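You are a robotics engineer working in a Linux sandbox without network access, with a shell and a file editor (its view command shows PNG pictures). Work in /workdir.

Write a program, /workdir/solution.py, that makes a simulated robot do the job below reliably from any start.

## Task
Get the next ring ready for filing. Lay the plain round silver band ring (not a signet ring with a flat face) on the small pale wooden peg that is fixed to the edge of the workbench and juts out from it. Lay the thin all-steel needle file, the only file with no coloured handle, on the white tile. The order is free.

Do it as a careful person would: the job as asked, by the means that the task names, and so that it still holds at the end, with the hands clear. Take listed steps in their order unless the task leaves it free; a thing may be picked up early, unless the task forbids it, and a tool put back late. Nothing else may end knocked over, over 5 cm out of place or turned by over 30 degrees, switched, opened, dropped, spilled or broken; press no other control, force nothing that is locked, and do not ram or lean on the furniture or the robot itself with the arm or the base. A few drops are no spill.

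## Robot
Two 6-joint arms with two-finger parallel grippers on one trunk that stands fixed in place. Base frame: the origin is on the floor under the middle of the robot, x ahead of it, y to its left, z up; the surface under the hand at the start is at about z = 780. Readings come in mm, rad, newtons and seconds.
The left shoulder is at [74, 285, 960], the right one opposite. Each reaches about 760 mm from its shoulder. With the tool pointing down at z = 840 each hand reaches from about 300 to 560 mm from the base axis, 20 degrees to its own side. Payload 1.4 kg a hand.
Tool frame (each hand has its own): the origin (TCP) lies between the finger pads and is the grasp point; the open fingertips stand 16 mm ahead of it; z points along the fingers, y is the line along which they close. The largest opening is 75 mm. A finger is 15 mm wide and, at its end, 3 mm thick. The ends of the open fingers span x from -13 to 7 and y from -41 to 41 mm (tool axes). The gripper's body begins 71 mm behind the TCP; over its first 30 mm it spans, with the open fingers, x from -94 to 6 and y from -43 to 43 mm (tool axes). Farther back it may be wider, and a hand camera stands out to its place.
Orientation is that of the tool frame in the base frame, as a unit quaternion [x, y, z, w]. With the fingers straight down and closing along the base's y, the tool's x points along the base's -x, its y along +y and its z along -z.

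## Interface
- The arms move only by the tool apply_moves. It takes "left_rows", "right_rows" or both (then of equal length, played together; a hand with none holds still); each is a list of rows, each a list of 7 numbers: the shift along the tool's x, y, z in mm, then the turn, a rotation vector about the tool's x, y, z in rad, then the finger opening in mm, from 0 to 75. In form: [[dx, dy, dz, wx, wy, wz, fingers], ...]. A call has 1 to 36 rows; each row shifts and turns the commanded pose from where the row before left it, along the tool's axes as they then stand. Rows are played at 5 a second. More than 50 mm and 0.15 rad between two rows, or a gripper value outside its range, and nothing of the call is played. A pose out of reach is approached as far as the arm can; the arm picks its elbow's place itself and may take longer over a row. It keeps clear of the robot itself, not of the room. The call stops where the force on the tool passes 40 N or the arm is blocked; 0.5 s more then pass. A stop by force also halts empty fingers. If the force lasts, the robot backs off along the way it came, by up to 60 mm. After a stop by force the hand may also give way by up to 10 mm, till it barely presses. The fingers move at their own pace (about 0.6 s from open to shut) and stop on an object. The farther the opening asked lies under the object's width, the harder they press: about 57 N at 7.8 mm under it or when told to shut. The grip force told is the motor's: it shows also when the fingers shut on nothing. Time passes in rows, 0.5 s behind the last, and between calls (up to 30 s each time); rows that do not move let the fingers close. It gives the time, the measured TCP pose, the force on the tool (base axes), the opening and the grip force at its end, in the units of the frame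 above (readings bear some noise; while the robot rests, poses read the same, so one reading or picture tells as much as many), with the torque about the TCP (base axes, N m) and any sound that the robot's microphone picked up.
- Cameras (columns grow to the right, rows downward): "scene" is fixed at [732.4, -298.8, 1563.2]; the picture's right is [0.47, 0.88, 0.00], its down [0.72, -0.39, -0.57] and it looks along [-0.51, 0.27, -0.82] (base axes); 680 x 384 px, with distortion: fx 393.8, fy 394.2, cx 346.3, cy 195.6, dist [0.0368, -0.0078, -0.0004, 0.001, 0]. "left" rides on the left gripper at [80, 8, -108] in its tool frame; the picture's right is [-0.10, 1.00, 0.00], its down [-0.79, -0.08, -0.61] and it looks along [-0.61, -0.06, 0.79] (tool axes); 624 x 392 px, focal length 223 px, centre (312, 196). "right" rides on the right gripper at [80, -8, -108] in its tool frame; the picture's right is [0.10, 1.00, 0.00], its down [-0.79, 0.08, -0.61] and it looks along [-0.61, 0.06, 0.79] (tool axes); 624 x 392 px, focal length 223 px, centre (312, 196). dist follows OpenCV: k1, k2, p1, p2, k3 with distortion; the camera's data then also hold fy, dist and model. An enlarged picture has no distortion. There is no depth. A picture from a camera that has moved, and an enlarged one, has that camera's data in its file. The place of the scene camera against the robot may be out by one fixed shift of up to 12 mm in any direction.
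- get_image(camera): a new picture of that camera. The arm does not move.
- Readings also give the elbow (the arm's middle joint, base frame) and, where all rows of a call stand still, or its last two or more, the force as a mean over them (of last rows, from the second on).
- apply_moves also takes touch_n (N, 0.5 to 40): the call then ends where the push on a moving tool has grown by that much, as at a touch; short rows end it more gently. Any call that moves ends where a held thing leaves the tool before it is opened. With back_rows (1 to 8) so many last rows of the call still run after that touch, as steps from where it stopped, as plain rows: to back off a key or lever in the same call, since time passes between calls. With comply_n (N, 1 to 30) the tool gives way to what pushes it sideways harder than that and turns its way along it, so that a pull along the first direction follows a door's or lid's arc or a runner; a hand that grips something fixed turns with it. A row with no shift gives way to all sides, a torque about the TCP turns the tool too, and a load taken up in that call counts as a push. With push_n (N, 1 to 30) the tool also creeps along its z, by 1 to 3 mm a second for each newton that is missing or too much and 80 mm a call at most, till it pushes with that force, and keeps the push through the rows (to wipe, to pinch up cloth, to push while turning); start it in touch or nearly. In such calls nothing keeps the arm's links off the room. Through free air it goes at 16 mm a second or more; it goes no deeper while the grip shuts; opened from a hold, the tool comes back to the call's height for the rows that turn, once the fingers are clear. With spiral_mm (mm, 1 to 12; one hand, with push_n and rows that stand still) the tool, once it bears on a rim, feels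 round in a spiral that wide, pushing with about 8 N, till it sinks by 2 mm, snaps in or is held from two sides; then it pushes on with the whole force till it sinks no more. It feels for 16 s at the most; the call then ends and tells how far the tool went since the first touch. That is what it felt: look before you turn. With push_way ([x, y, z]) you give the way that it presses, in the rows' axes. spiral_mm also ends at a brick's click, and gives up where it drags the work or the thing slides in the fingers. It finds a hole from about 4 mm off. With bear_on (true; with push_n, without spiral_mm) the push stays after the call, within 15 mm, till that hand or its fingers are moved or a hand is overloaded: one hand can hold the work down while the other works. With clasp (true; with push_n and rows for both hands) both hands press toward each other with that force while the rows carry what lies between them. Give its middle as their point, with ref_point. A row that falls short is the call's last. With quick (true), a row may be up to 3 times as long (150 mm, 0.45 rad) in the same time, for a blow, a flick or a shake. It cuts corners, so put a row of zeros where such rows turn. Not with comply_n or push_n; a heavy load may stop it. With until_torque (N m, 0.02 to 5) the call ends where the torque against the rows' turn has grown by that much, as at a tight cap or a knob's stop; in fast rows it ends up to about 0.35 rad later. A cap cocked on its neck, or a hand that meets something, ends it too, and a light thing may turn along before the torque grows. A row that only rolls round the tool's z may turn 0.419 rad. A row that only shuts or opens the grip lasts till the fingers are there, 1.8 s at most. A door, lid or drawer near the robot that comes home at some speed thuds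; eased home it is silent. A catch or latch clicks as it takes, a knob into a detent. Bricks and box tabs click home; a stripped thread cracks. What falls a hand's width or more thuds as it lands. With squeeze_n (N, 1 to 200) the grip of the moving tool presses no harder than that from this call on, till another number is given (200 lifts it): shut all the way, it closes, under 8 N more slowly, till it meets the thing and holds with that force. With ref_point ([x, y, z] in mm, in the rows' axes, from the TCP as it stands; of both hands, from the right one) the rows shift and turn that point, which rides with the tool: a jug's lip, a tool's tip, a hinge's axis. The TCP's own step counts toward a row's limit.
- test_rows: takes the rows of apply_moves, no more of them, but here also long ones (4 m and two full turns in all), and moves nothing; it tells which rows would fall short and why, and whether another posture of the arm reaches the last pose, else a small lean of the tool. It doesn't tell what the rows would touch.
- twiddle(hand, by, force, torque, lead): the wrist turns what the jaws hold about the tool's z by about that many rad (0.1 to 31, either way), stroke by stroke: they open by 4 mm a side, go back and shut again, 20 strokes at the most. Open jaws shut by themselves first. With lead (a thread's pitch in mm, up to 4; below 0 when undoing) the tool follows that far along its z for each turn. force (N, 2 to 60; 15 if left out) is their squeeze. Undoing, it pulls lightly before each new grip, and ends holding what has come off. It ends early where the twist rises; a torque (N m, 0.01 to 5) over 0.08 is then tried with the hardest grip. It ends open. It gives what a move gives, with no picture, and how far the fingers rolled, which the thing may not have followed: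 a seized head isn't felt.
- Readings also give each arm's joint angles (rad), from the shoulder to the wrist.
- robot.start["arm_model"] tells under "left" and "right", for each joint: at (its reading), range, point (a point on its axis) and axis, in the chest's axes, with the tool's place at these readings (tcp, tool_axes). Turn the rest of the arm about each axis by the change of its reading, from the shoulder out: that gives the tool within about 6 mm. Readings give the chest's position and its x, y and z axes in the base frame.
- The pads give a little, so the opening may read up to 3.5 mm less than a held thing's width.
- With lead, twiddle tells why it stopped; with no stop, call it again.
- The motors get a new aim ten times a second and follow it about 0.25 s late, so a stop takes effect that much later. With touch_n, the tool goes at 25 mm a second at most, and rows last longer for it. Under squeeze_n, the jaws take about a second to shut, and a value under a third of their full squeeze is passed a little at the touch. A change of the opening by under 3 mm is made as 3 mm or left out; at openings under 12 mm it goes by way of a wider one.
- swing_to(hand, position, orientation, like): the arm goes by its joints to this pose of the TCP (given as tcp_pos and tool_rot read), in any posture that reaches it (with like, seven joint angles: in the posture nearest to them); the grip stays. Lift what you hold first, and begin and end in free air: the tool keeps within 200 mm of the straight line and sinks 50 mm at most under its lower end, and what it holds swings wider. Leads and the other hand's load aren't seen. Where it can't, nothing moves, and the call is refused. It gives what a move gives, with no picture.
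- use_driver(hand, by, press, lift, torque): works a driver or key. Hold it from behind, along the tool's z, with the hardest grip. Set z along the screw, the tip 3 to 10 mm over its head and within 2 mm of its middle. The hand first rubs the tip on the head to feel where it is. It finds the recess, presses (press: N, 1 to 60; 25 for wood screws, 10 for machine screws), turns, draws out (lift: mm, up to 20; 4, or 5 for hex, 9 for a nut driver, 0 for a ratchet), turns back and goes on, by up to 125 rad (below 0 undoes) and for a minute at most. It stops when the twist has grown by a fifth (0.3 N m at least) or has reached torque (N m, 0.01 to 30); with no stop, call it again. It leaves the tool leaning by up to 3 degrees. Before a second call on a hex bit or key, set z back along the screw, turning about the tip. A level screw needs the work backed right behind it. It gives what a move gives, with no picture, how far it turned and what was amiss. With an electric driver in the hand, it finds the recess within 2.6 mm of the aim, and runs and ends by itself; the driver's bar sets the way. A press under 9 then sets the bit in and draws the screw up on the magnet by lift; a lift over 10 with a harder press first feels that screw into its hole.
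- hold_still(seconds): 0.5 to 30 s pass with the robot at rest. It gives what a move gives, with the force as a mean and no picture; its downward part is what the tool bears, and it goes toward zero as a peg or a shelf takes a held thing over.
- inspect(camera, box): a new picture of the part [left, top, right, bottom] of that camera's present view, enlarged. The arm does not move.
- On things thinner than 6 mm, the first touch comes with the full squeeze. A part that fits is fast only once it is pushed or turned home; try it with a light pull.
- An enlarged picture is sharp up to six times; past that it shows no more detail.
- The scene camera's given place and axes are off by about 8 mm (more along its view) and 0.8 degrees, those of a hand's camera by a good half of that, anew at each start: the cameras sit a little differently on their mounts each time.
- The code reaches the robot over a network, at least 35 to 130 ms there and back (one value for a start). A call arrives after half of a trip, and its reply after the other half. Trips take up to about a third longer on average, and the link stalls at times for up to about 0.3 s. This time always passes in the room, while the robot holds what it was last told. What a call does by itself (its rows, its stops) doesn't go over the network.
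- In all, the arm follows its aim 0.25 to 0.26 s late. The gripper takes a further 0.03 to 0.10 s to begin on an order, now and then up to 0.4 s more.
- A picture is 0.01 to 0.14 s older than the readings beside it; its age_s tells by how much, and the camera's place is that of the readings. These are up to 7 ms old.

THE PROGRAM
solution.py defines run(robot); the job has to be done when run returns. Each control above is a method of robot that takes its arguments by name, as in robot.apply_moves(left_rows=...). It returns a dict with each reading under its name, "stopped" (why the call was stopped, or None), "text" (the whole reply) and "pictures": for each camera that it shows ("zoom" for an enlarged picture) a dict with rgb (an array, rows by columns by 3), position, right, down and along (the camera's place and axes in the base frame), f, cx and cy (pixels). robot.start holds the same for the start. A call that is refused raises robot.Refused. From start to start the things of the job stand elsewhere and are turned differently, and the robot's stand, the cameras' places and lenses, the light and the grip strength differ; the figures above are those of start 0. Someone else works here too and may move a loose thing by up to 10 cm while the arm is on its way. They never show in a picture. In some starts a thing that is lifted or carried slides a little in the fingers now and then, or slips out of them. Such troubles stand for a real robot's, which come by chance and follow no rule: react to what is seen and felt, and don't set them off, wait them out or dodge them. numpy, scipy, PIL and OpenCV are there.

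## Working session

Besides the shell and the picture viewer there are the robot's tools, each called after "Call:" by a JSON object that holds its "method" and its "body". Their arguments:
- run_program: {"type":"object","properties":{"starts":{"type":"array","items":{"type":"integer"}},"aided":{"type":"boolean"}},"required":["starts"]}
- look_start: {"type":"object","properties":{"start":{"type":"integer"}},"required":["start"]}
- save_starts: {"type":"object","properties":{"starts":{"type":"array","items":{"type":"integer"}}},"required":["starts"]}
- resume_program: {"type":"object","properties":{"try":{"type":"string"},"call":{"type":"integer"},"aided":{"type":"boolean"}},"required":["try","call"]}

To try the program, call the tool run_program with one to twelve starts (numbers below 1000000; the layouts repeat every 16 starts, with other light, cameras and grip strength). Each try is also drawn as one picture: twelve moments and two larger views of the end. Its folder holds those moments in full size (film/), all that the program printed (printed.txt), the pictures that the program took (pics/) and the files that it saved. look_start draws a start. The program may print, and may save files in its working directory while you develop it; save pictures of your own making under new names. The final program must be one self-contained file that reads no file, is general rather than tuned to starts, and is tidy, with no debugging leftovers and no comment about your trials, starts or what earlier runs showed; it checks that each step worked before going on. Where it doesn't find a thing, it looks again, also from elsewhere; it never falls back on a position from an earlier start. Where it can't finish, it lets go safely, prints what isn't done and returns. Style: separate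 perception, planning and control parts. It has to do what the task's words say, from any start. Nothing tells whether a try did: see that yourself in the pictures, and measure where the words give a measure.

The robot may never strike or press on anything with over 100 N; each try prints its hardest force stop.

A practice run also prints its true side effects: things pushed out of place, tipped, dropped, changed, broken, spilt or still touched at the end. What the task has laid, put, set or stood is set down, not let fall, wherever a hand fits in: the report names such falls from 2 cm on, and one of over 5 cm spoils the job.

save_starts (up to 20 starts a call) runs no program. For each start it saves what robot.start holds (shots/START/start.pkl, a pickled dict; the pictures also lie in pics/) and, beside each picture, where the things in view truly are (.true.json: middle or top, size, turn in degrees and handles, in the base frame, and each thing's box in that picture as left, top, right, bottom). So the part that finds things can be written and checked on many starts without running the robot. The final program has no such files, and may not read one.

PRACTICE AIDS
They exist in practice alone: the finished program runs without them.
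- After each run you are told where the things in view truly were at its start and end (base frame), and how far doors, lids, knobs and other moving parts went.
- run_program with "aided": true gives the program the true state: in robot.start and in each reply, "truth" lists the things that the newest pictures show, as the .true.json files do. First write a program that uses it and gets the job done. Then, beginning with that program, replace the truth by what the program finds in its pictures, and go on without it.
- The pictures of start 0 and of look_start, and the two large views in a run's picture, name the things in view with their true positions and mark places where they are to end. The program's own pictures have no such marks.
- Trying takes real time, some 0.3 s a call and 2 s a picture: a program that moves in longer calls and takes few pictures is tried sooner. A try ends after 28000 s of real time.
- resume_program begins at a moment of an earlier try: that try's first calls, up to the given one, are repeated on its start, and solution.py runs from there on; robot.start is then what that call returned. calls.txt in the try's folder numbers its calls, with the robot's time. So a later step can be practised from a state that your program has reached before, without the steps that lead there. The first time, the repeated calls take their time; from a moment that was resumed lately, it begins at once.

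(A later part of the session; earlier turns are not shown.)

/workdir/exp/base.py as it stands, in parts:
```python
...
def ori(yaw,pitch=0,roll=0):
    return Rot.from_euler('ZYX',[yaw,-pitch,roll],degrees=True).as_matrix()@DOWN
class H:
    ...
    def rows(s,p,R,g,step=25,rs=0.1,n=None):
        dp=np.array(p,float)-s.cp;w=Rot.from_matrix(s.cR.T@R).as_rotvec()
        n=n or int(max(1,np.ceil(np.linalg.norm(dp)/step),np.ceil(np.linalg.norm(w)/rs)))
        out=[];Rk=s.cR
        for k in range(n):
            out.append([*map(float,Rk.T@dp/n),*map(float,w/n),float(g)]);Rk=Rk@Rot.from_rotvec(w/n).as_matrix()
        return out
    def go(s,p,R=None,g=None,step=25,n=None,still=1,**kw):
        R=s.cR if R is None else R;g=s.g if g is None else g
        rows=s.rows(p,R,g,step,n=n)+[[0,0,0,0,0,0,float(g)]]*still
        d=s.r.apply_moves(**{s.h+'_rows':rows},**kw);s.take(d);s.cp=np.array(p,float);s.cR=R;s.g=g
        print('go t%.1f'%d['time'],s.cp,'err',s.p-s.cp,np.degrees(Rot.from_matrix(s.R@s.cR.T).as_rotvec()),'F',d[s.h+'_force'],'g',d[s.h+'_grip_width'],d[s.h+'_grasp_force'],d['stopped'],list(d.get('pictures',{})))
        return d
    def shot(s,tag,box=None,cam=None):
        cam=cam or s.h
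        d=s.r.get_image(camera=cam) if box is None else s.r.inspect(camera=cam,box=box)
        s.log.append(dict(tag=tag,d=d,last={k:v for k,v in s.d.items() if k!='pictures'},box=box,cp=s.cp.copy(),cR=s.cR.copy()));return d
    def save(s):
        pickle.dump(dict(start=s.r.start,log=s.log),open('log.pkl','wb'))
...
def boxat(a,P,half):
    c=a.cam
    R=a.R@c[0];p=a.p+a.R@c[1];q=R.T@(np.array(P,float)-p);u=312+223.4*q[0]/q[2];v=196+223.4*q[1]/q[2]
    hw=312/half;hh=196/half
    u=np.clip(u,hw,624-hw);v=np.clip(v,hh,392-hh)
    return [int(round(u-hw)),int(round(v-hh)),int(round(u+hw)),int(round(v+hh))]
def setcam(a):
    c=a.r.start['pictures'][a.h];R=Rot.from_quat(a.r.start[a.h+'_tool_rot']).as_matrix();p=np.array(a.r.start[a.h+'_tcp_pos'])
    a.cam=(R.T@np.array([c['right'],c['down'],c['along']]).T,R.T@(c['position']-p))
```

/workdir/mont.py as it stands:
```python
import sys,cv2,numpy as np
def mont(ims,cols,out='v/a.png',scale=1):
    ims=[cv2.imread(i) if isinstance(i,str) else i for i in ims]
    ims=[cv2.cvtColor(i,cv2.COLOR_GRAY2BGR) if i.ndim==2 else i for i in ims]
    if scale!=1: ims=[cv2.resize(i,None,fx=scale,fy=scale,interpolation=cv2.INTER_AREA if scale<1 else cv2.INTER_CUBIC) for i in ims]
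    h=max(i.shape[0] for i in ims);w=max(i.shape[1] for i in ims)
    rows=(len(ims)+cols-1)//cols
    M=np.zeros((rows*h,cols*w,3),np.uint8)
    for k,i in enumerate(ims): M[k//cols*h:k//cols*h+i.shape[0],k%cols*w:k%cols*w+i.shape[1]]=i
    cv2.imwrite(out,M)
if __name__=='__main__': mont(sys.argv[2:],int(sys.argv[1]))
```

Call:
{"method": "run_program", "body": {"starts": [0], "aided": true}}

```text
start 0: the program ran to its end; ended at 22 s after 27 calls; force stops 0; side effects: none; picture: runs/003_start0/film.png
truly, at the start (base frame, mm): plain band ring middle [238.0, -163.0, 785.0], turned -103.0 degrees; bench pin middle [198.0, -168.0, 786.0], turned -90.0 degrees; half-round needle file middle [245.0, -115.0, 782.0], turned 107.0 degrees; white tile top [575.0, -97.0, 786.0], turned -94.0 degrees; signet ring middle [254.0, 29.0, 792.0], turned -96.0 degrees; signet ring middle [283.0, -6.0, 791.0], turned -100.0 degrees; signet ring middle [299.0, -4.0, 790.0], turned 158.0 degrees; signet ring middle [267.0, 72.0, 790.0], turned -92.0 degrees; signet ring middle [268.0, -46.0, 788.0], turned 78.0 degrees; flat-nose pliers middle [350.0, -228.0, 784.0], turned 9.0 degrees; signet ring middle [281.0, -58.0, 789.0], turned -126.0 degrees; flat-nose pliers handle middle [350.0, -217.0, 783.0], turned to 0.0 degrees (shut 0.0, open 28.0); tweezers arm middle [296.0, -251.0, 784.0], turned to 0.0 degrees (shut 0.0, open 4.0); steel tweezers middle [304.0, -247.0, 784.0], turned -1.0 degrees; soldering brick middle [281.0, -364.0, 798.0], turned -90.0 degrees; paintbrush middle [357.0, -38.0, 784.0], turned -147.0 degrees
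truly, at the end (base frame, mm): plain band ring middle [238.0, -163.0, 785.0], turned -103.0 degrees; bench pin middle [198.0, -168.0, 786.0], turned -90.0 degrees; half-round needle file middle [245.0, -115.0, 782.0], turned 107.0 degrees; white tile top [575.0, -97.0, 786.0], turned -94.0 degrees; paintbrush middle [357.0, -38.0, 784.0], turned -147.0 degrees; signet ring middle [299.0, -4.0, 790.0], turned 158.0 degrees; signet ring middle [283.0, -6.0, 791.0], turned -100.0 degrees; signet ring middle [281.0, -58.0, 789.0], turned -126.0 degrees; signet ring middle [268.0, -46.0, 788.0], turned 78.0 degrees; signet ring middle [254.0, 29.0, 792.0], turned -96.0 degrees; signet ring middle [267.0, 72.0, 790.0], turned -92.0 degrees; borax cake middle [534.0, 8.0, 794.0], turned -114.0 degrees; red bottle cap middle [320.0, -145.0, 786.0], turned -90.0 degrees; pink plastic bowl middle [542.0, 9.0, 800.0], turned -120.0 degrees; coarse emery stick middle [428.0, 199.0, 783.0], turned -93.0 degrees; fine emery stick middle [454.0, 199.0, 783.0], turned -89.0 degrees
truly, parts that move: flat-nose pliers handle turns from 0 (shut) to 28 (open) degrees: 0 at the start, 0 to 0 on the way, 0 at the end; tweezers arm turns from 0 (shut) to 4 (open) degrees: 0 at the start, 0 to 0 on the way, 0 at the end; catch drawer slides from 0 (shut) to 270 (open) mm: 0 at the start, 0 to 0 on the way, 0 at the end
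go t2.0 [330. 150. 950.] err [ 1.  -0.6 -2.6] [0.69 0.46 0.34] F [2.9, -2.0, -0.5] g 74.9 0.0 None []
go t4.4 [ 250. -168.  860.] err [ 2.4 -0.7  1.6] [ 0.   -0.55  0.  ] F [-0.8, 0.6, 2.0] g 74.9 0.1 None []
go t6.1 [ 210. -168.  830.] err [ 0.4 -0.8 -0.8] [0.34 0.69 0.11] F [3.4, 1.4, 0.0] g 74.9 0.0 None []
go t8.6 [ 198. -168.  830.] err [ 2.3 -2.  -0.6] [ -0.17   0.3  -19.61] F [-0.5, -1.8, -0.9] g 74.9 0.1 None []
go t9.5 [ 198. -130.  830.] err [  2.4 -39.9  -0.6] [-14.3    6.74 -49.29] F [-0.1, -1.3, -1.5] g 74.9 0.0 None []
go t12.7 [ 220. -200.  850.] err [-33.1   6.5  -1. ] [-7.52  3.6  18.23] F [1.7, 2.4, -0.1] g 74.9 0.0 None []
go t15.8 [ 400. -150.  880.] err [-56.6  56.8 -20.3] [-7.95  3.46 16.99] F [-4.1, -2.4, -0.2] g 74.9 0.1 None []
go t18.0 [ 560. -100.  860.] err [-80.3 102.2 -34.1] [-8.02  3.06 17.5 ] F [-5.0, -4.8, 1.7] g 74.9 0.0 None []
go t19.7 [400. -60. 880.] err [-15.5  56.5 -51. ] [-4.16 -5.32 26.48] F [5.4, 4.3, -0.2] g 30.4 0.0 None []
go t20.4 [400.  60. 900.] err [-69.1  89.5  47.7] [32.03 31.19 86.49] F [1.5, -0.8, 0.0] g 74.9 0.1 None []
go t21.4 [400. -60. 880.] err [-15.6  56.5 -51.1] [  0.85  -7.   -63.41] F [4.0, 3.4, -0.2] g 30.4 0.1 None []
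```

```bash
cd /workdir; head -c 1500 runs/003_start0/calls.txt; python3 -c "
import pickle
L=pickle.load(open('runs/003_start0/log.pkl','rb'))['log']
for e in L:
    if e['tag'] in('p2','p3','f','f2'): print(e['tag'],e['last']['stopped'],[l for l in e['last']['text'].split('\n') if not l.startswith(('left_','chest','right_f','right_g'))], list(e['last'])[-6:])
"; cd runs/003_start0/pics; python3 -c "
import sys,glob; sys.path.insert(0,'/workdir')
from mont import mont
f=sorted(glob.glob('*zoom.png'));print(f)
mont(f[:6],3,'/workdir/v/a.png')"
```

```text
1 2.0 s apply_moves
2 4.4 s apply_moves
3 4.4 s get_image
4 4.5 s inspect
5 6.1 s apply_moves
6 6.1 s get_image
7 6.2 s inspect
8 8.6 s apply_moves
9 8.7 s get_image
10 8.8 s inspect
11 9.5 s apply_moves
12 9.6 s get_image
13 9.7 s inspect
14 12.7 s apply_moves
15 12.7 s get_image
16 12.8 s inspect
17 15.8 s apply_moves
18 18.0 s apply_moves
19 18.0 s get_image
20 18.1 s inspect
21 19.7 s apply_moves
22 20.4 s apply_moves
23 20.5 s get_image
24 20.6 s inspect
25 21.4 s apply_moves
26 21.4 s get_image
27 21.5 s inspect
p2 None ['time: 8.6', 'right_tcp_pos: [200.3, -170.0, 829.4]', 'right_tool_rot: [-0.345, 0.938, 0.0, -0.003]', 'right_joint angles: [0.738, 0.063, 0.0, 2.403, 0.681, 1.569, 0.033]', 'right_elbow: [86.9, -275.0, 1222.9]', "right hand out of reach, approached as far as the arm can: row 9 (row 9: the arm would meet the robot's body; short by 1.0 mm and 0.087 rad)", "right joints allow a turn about the tool's z of: [1.396, 0.0]"] ['right_elbow', 'right hand out of reach, approached as far as the arm can', "right joints allow a turn about the tool's z of", 'chest position', 'chest axes', 'truth']
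p3 None ['time: 9.5', 'right_tcp_pos: [200.4, -169.9, 829.4]', 'right_tool_rot: [-0.345, 0.938, 0.0, -0.003]', 'right_joint angles: [0.738, 0.065, 0.0, 2.403, 0.679, 1.569, 0.033]', 'right_elbow: [86.9, -275.0, 1222.9]', "right hand out of reach, approached as far as the arm can: row 1 (row 1: the arm would meet the robot's body; short by 6.0 mm and 0.105 rad)", "right joints allow a turn about the tool's z of: [1.396, 0.0]"] ['right_elbow', 'right hand out of reach, approached as far as the arm can', "right joints allow a turn about the tool's z of", 'chest position', 'chest axes', 'truth']
f None ['time: 20.4', 'left hand out of reach, approached as far as the arm can: row 1 (row 1: the arm would meet the other arm; short by 8.0 mm and 0.105 rad)', 'right_tcp_pos: [384.4, -3.5, 828.9]', 'right_tool_rot: [-0.229, 0.972, -0.036, 0.046]', 'right_joint angles: [0.752, 0.888, 0.0, 1.145, 1.065, 1.677, 0.286]', 'right_elbow: [224.1, -146.0, 1126.8]', "left joints allow a turn about the tool's z of: [0.0, -1.571]"] ['right_joint angles', 'right_elbow', "left joints allow a turn about the tool's z of", 'chest position', 'chest axes', 'truth']
f2 None ['time: 20.4', 'left hand out of reach, approached as far as the arm can: row 1 (row 1: the arm would meet the other arm; short by 8.0 mm and 0.105 rad)', 'right_tcp_pos: [384.4, -3.5, 828.9]', 'right_tool_rot: [-0.229, 0.972, -0.036, 0.046]', 'right_joint angles: [0.752, 0.888, 0.0, 1.145, 1.065, 1.677, 0.286]', 'right_elbow: [224.1, -146.0, 1126.8]', "left joints allow a turn about the tool's z of: [0.0, -1.571]"] ['right_joint angles', 'right_elbow', "left joints allow a turn about the tool's z of", 'chest position', 'chest axes', 'truth']
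['004_zoom.png', '008_zoom.png', '011_zoom.png', '014_zoom.png', '018_zoom.png', '023_zoom.png', '027_zoom.png', '030_zoom.png']
```

View /workdir/v/a.png

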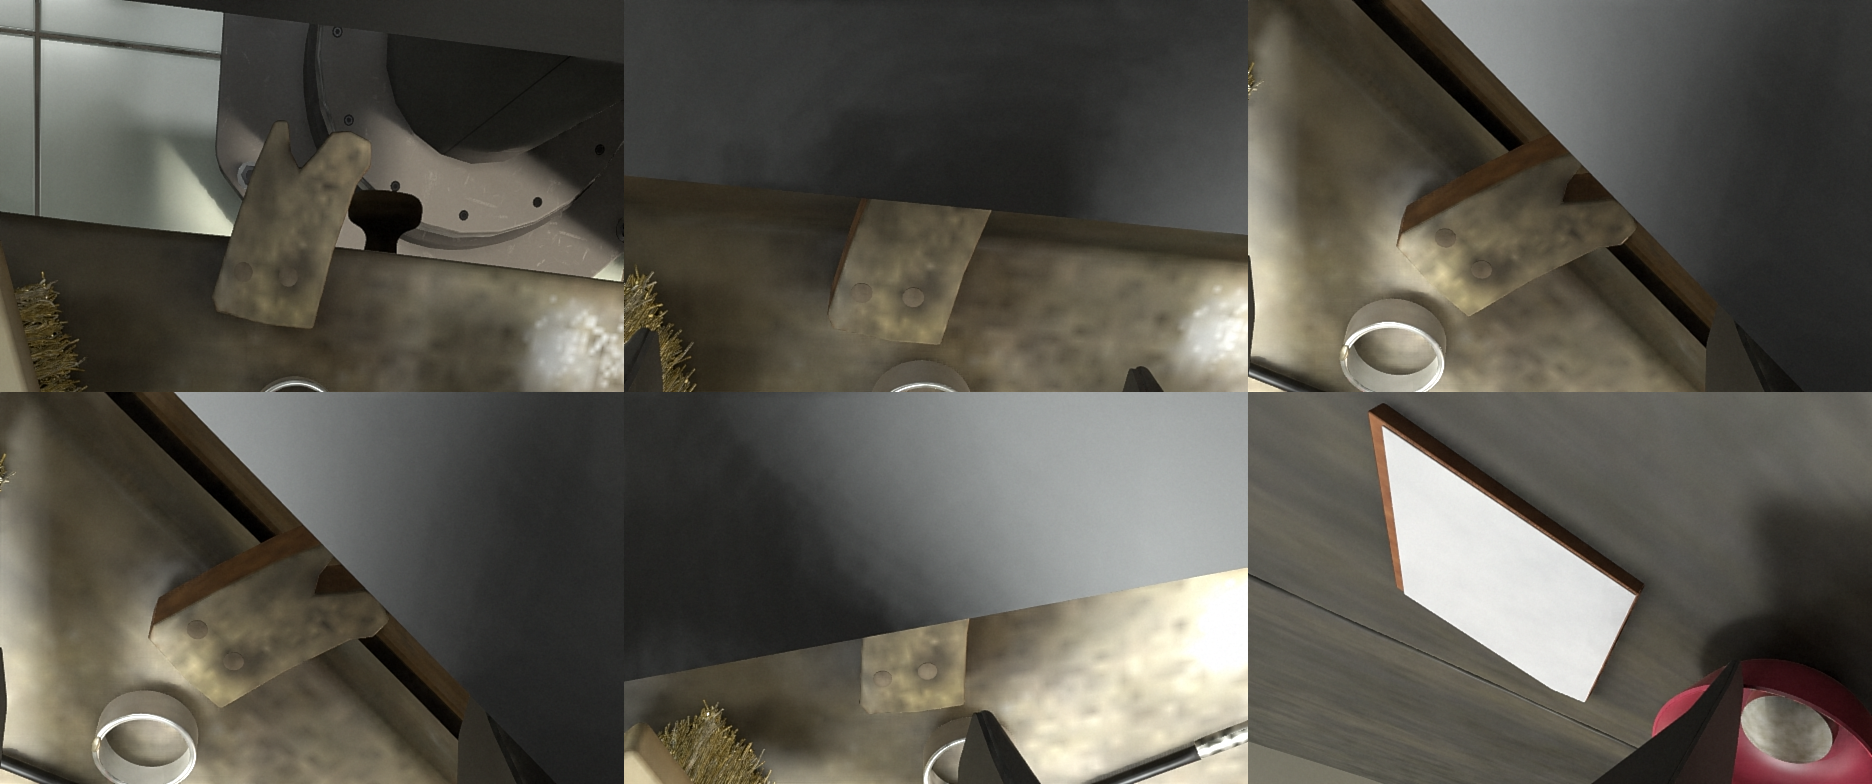

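```bash
cd /workdir; cat > tri.py <<'E'
import pickle,numpy as np
def ray(c,u,v):
    d=np.array(c['right'])*(u-c['cx'])/c['f']+np.array(c['down'])*(v-c['cy'])/c['f']+np.array(c['along']);return np.array(c['position']),d/np.linalg.norm(d)
def tri(rs):
    A=sum(np.eye(3)-np.outer(d,d) for o,d in rs);b=sum((np.eye(3)-np.outer(d,d))@o for o,d in rs);return np.linalg.solve(A,b)
C={s:pickle.load(open(f'shots/{s}/start.pkl','rb'))['pictures']['scene'] for s in range(4)}
print(tri([ray(C[2],232.7,151.3),ray(C[3],244,120.7),ray(C[1],205,171)]))
print(tri([ray(C[2],234.7,173.3),ray(C[3],247.3,143.3)]))
print(tri([ray(C[2],585.3,180.7),ray(C[3],676,198),ray(C[0],491,90),ray(C[1],547,131)]))
print(tri([ray(C[2],580.7,202),ray(C[3],661,224),ray(C[0],485,108),ray(C[1],539,147)]))
E
python3 tri.py
python3 - <<'E'
s=open('/workdir/exp/base.py').read()
s=s.replace("s.cR=R;s.g=g\n","s.cR=R;s.g=g\n        short=[l for l in d['text'].split('\\n') if 'out of reach' in l or 'short' in l]\n        if short or d['stopped']: print(short,d['stopped']);s.cp=s.p.copy();s.cR=s.R.copy()\n")
open('/workdir/exp/base.py','w').write(s)
E
cat > exp/e3.py <<'E'
def run(robot):
    a=H(robot);setcam(a);b=H(robot,'left');setcam(b)
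    b.go([330,200,960],ori(0))
    a.go([400,-120,900],ori(0,0),g=30)
    b.go([400,100,920],ori(-90,45))
    b.go([400,20,900],ori(-90,50))
    b.shot('f');b.shot('fz',boxat(b,[400,-120,895],6))
    a.go([400,-120,900],ori(0,0),g=0,still=4)
    b.shot('f0');b.shot('f0z',boxat(b,[400,-120,895],6))
    b.go([400,60,900],ori(-90,50))
    a.go([400,-120,900],ori(90,0),g=30)
    b.shot('f2');b.shot('f2z',boxat(b,[400,-120,895],6))
    a.log+=b.log
    a.save()
E
cat exp/base.py exp/e3.py > solution.py
```

```text
[ 195.26079633 -405.16677247  895.25359336]
[ 161.86129084 -420.16988117  815.91920551]
[185.35755383 427.19617417 887.21506416]
[189.34147786 427.44301747 830.96293799]
```

Call:
{"method": "run_program", "body": {"starts": [0]}}

```text
start 0: the program ran to its end; ended at 19 s after 13 calls; force stops 0; side effects: none; picture: runs/004_start0/film.png
truly, at the start (base frame, mm): plain band ring middle [238.0, -163.0, 785.0], turned -103.0 degrees; bench pin middle [198.0, -168.0, 786.0], turned -90.0 degrees; half-round needle file middle [245.0, -115.0, 782.0], turned 107.0 degrees; white tile top [575.0, -97.0, 786.0], turned -94.0 degrees; signet ring middle [254.0, 29.0, 792.0], turned -96.0 degrees; signet ring middle [283.0, -6.0, 791.0], turned -100.0 degrees; signet ring middle [299.0, -4.0, 790.0], turned 158.0 degrees; signet ring middle [267.0, 72.0, 790.0], turned -92.0 degrees; signet ring middle [268.0, -46.0, 788.0], turned 78.0 degrees; flat-nose pliers middle [350.0, -228.0, 784.0], turned 9.0 degrees; signet ring middle [281.0, -58.0, 789.0], turned -126.0 degrees; flat-nose pliers handle middle [350.0, -217.0, 783.0], turned to 0.0 degrees (shut 0.0, open 28.0); tweezers arm middle [296.0, -251.0, 784.0], turned to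 0.0 degrees (shut 0.0, open 4.0); steel tweezers middle [304.0, -247.0, 784.0], turned -1.0 degrees; soldering brick middle [281.0, -364.0, 798.0], turned -90.0 degrees; paintbrush middle [357.0, -38.0, 784.0], turned -147.0 degrees
truly, at the end (base frame, mm): plain band ring middle [238.0, -163.0, 785.0], turned -103.0 degrees; bench pin middle [198.0, -168.0, 786.0], turned -90.0 degrees; half-round needle file middle [245.0, -115.0, 782.0], turned 107.0 degrees; white tile top [575.0, -97.0, 786.0], turned -94.0 degrees; red bottle cap middle [320.0, -145.0, 786.0], turned -90.0 degrees; flat needle file middle [445.0, -238.0, 783.0], turned -86.0 degrees; paintbrush middle [357.0, -38.0, 784.0], turned -147.0 degrees; flat-nose pliers handle middle [350.0, -217.0, 783.0], turned to 0.0 degrees (shut 0.0, open 28.0); round needle file middle [467.0, -246.0, 783.0], turned -89.0 degrees; signet ring middle [299.0, -4.0, 790.0], turned 158.0 degrees; flat-nose pliers middle [350.0, -228.0, 784.0], turned 9.0 degrees; crucible shard middle [302.0, -186.0, 782.0], turned -90.0 degrees; pink plastic bowl middle [505.0, -15.0, 800.0], turned -90.0 degrees; borax cake middle [505.0, -15.0, 794.0], turned -90.0 degrees; signet ring middle [281.0, -58.0, 789.0], turned -126.0 degrees; signet ring middle [283.0, -6.0, 791.0], turned -100.0 degrees
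truly, parts that move: flat-nose pliers handle turns from 0 (shut) to 28 (open) degrees: 0 at the start, 0 to 0 on the way, 0 at the end; tweezers arm turns from 0 (shut) to 4 (open) degrees: 0 at the start, 0 to 0 on the way, 0 at the end
go t2.4 [330. 200. 960.] err [ 1.6 -0.6 -2.3] [0.69 0.46 0.23] F [3.3, -1.9, -0.5] g 74.9 0.0 None []
go t4.8 [ 400. -120.  900.] err [-0.9 -0.5  1.3] [ 0.46 -0.23  0.11] F [-5.5, -2.4, -1.0] g 30.4 0.1 None []
go t9.1 [400. 100. 920.] err [-3.   1.1 -0.1] [0.57 0.05 0.33] F [-3.1, 0.4, -0.6] g 74.9 0.1 None []
go t10.7 [400.  20. 900.] err [-0.9  0.1  3.8] [ 0.06 -0.43 -0.34] F [-1.9, 0.9, 1.2] g 74.9 0.0 None []
go t12.7 [ 400. -120.  900.] err [-0.8 -0.1  1.6] [ 0.46 -0.23  0.11] F [-5.1, -2.1, -1.6] g 0.0 39.6 None []
go t14.0 [400.  60. 900.] err [ 3.1 -1.  -3.8] [0.6  0.18 0.19] F [3.5, -1.6, -1.5] g 74.9 0.1 None []
go t18.8 [ 400. -120.  900.] err [-0.4 -1.3 -4. ] [-0.08  0.57 -0.49] F [4.2, 2.7, 0.8] g 30.1 0.0 None []
```

```bash
cd /workdir/runs/004_start0/pics; python3 -c "
import sys,glob; sys.path.insert(0,'/workdir')
from mont import mont
f=sorted(glob.glob('*.png'))[3:];print(f)
mont([f[i] for i in (0,1,3,4,5)],3,'/workdir/v/a.png')"
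```

```text
['006_left.png', '007_zoom.png', '009_left.png', '010_zoom.png', '014_left.png', '015_zoom.png']
```

View /workdir/v/a.png

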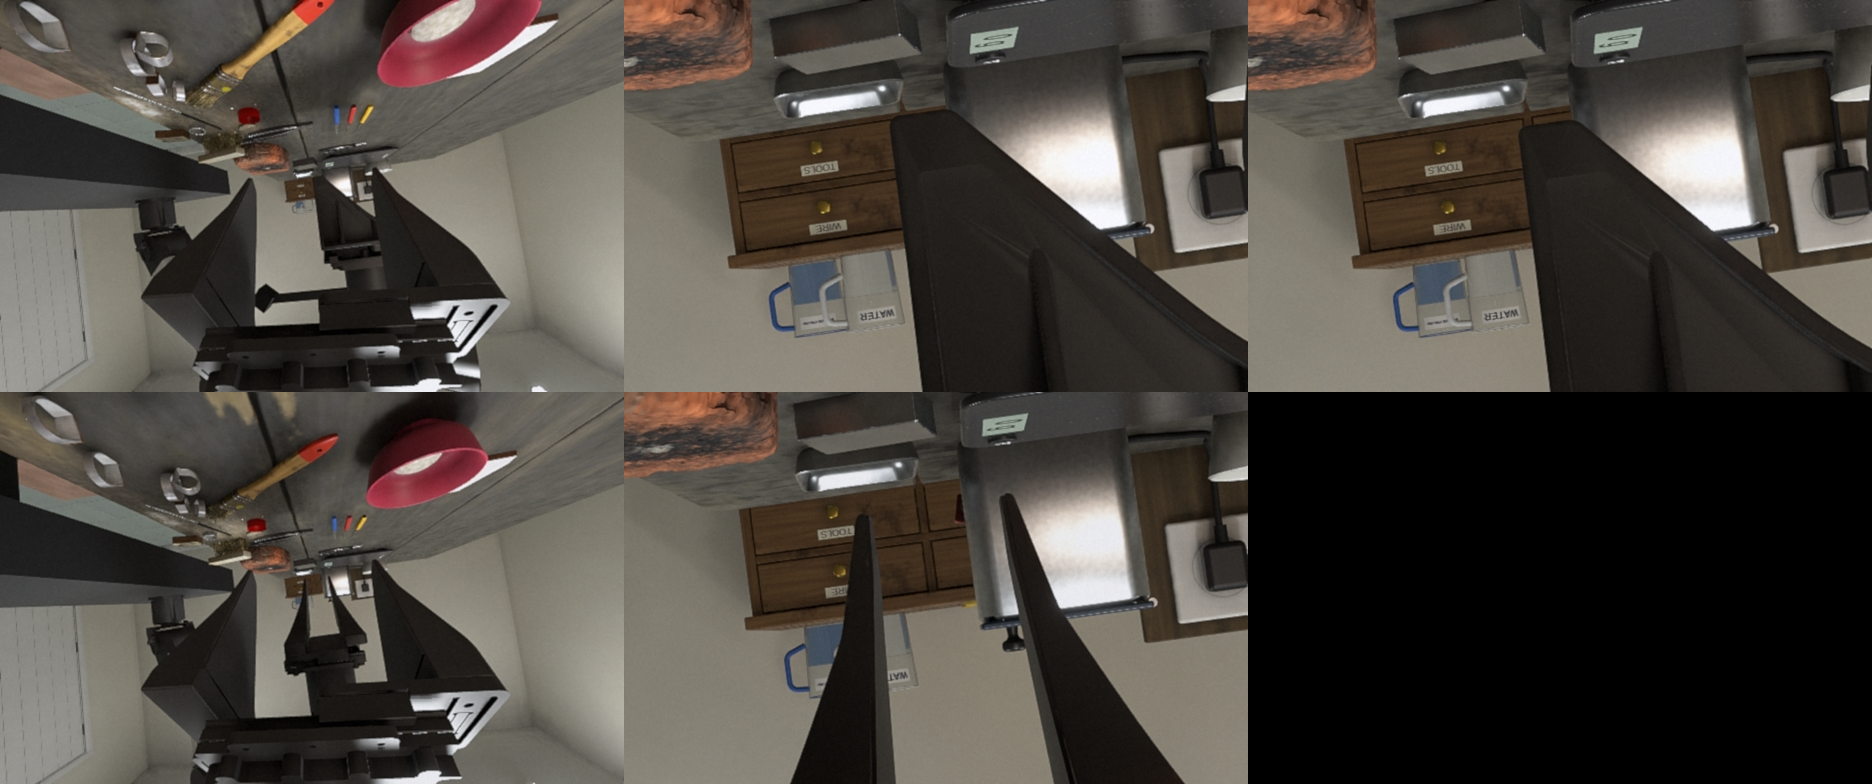

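```bash
cd /workdir
cat > exp/e4.py <<'E'
def run(robot):
    a=H(robot);setcam(a);b=H(robot,'left');setcam(b)
    a.shot('s')
    b.go([300,300,960],ori(0))
    P=[([300,-220,900],0,-25,0),([300,-150,900],0,-25,0),([300,-80,900],0,-25,0),([300,-80,900],30,-25,0),([260,-140,860],0,-25,0),([260,-140,860],-30,-25,0),([260,-140,860],30,-25,0),
       ([215,-165,830],0,-25,0),([240,-160,830],0,-10,0),([260,-130,850],45,0,0),([260,-130,850],90,0,0),([250,-115,850],107,20,0),([250,-115,820],107,20,0),([330,-140,860],60,20,0),([380,-140,860],20,0,0),([380,-140,860],20,20,0),
       ([450,-130,880],20,0,0),([480,-130,860],20,20,0),([540,-110,850],20,20,0),([550,-110,820],10,20,0),([480,-200,900],0,0,0),([400,-250,900],-20,-10,10),([400,-50,900],20,-10,-10),([330,-50,880],45,-20,0),([300,-150,900],0,-25,0),([300,-220,900],0,-25,0)]
    for k,(p,y,pi,ro) in enumerate(P):
        R=ori(y,pi,ro)
        t=robot.test_rows(right_rows=a.rows(p,R,a.g))
        if 'every row' not in t['text']: print('skip',k,t['text']);continue
        a.go(p,R);a.shot('v%d'%k)
        if k in(1,4,8,12,17):
            a.shot('z%d'%k,[156,20,468,216])
        if k==17:
            a.shot('g75',[208,110,416,240])
            for g in (40,12,0,75):
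                a.go(p,R,g=g,still=3);a.shot('g%d'%g,[208,110,416,240])
    a.save()
E
sed -i "s/        print('go t/        if VERB: print('go t/; s/^DOWN=/VERB=False\nDOWN=/" exp/base.py; cat exp/base.py exp/e4.py > solution.py
```

```text
(no output)
```

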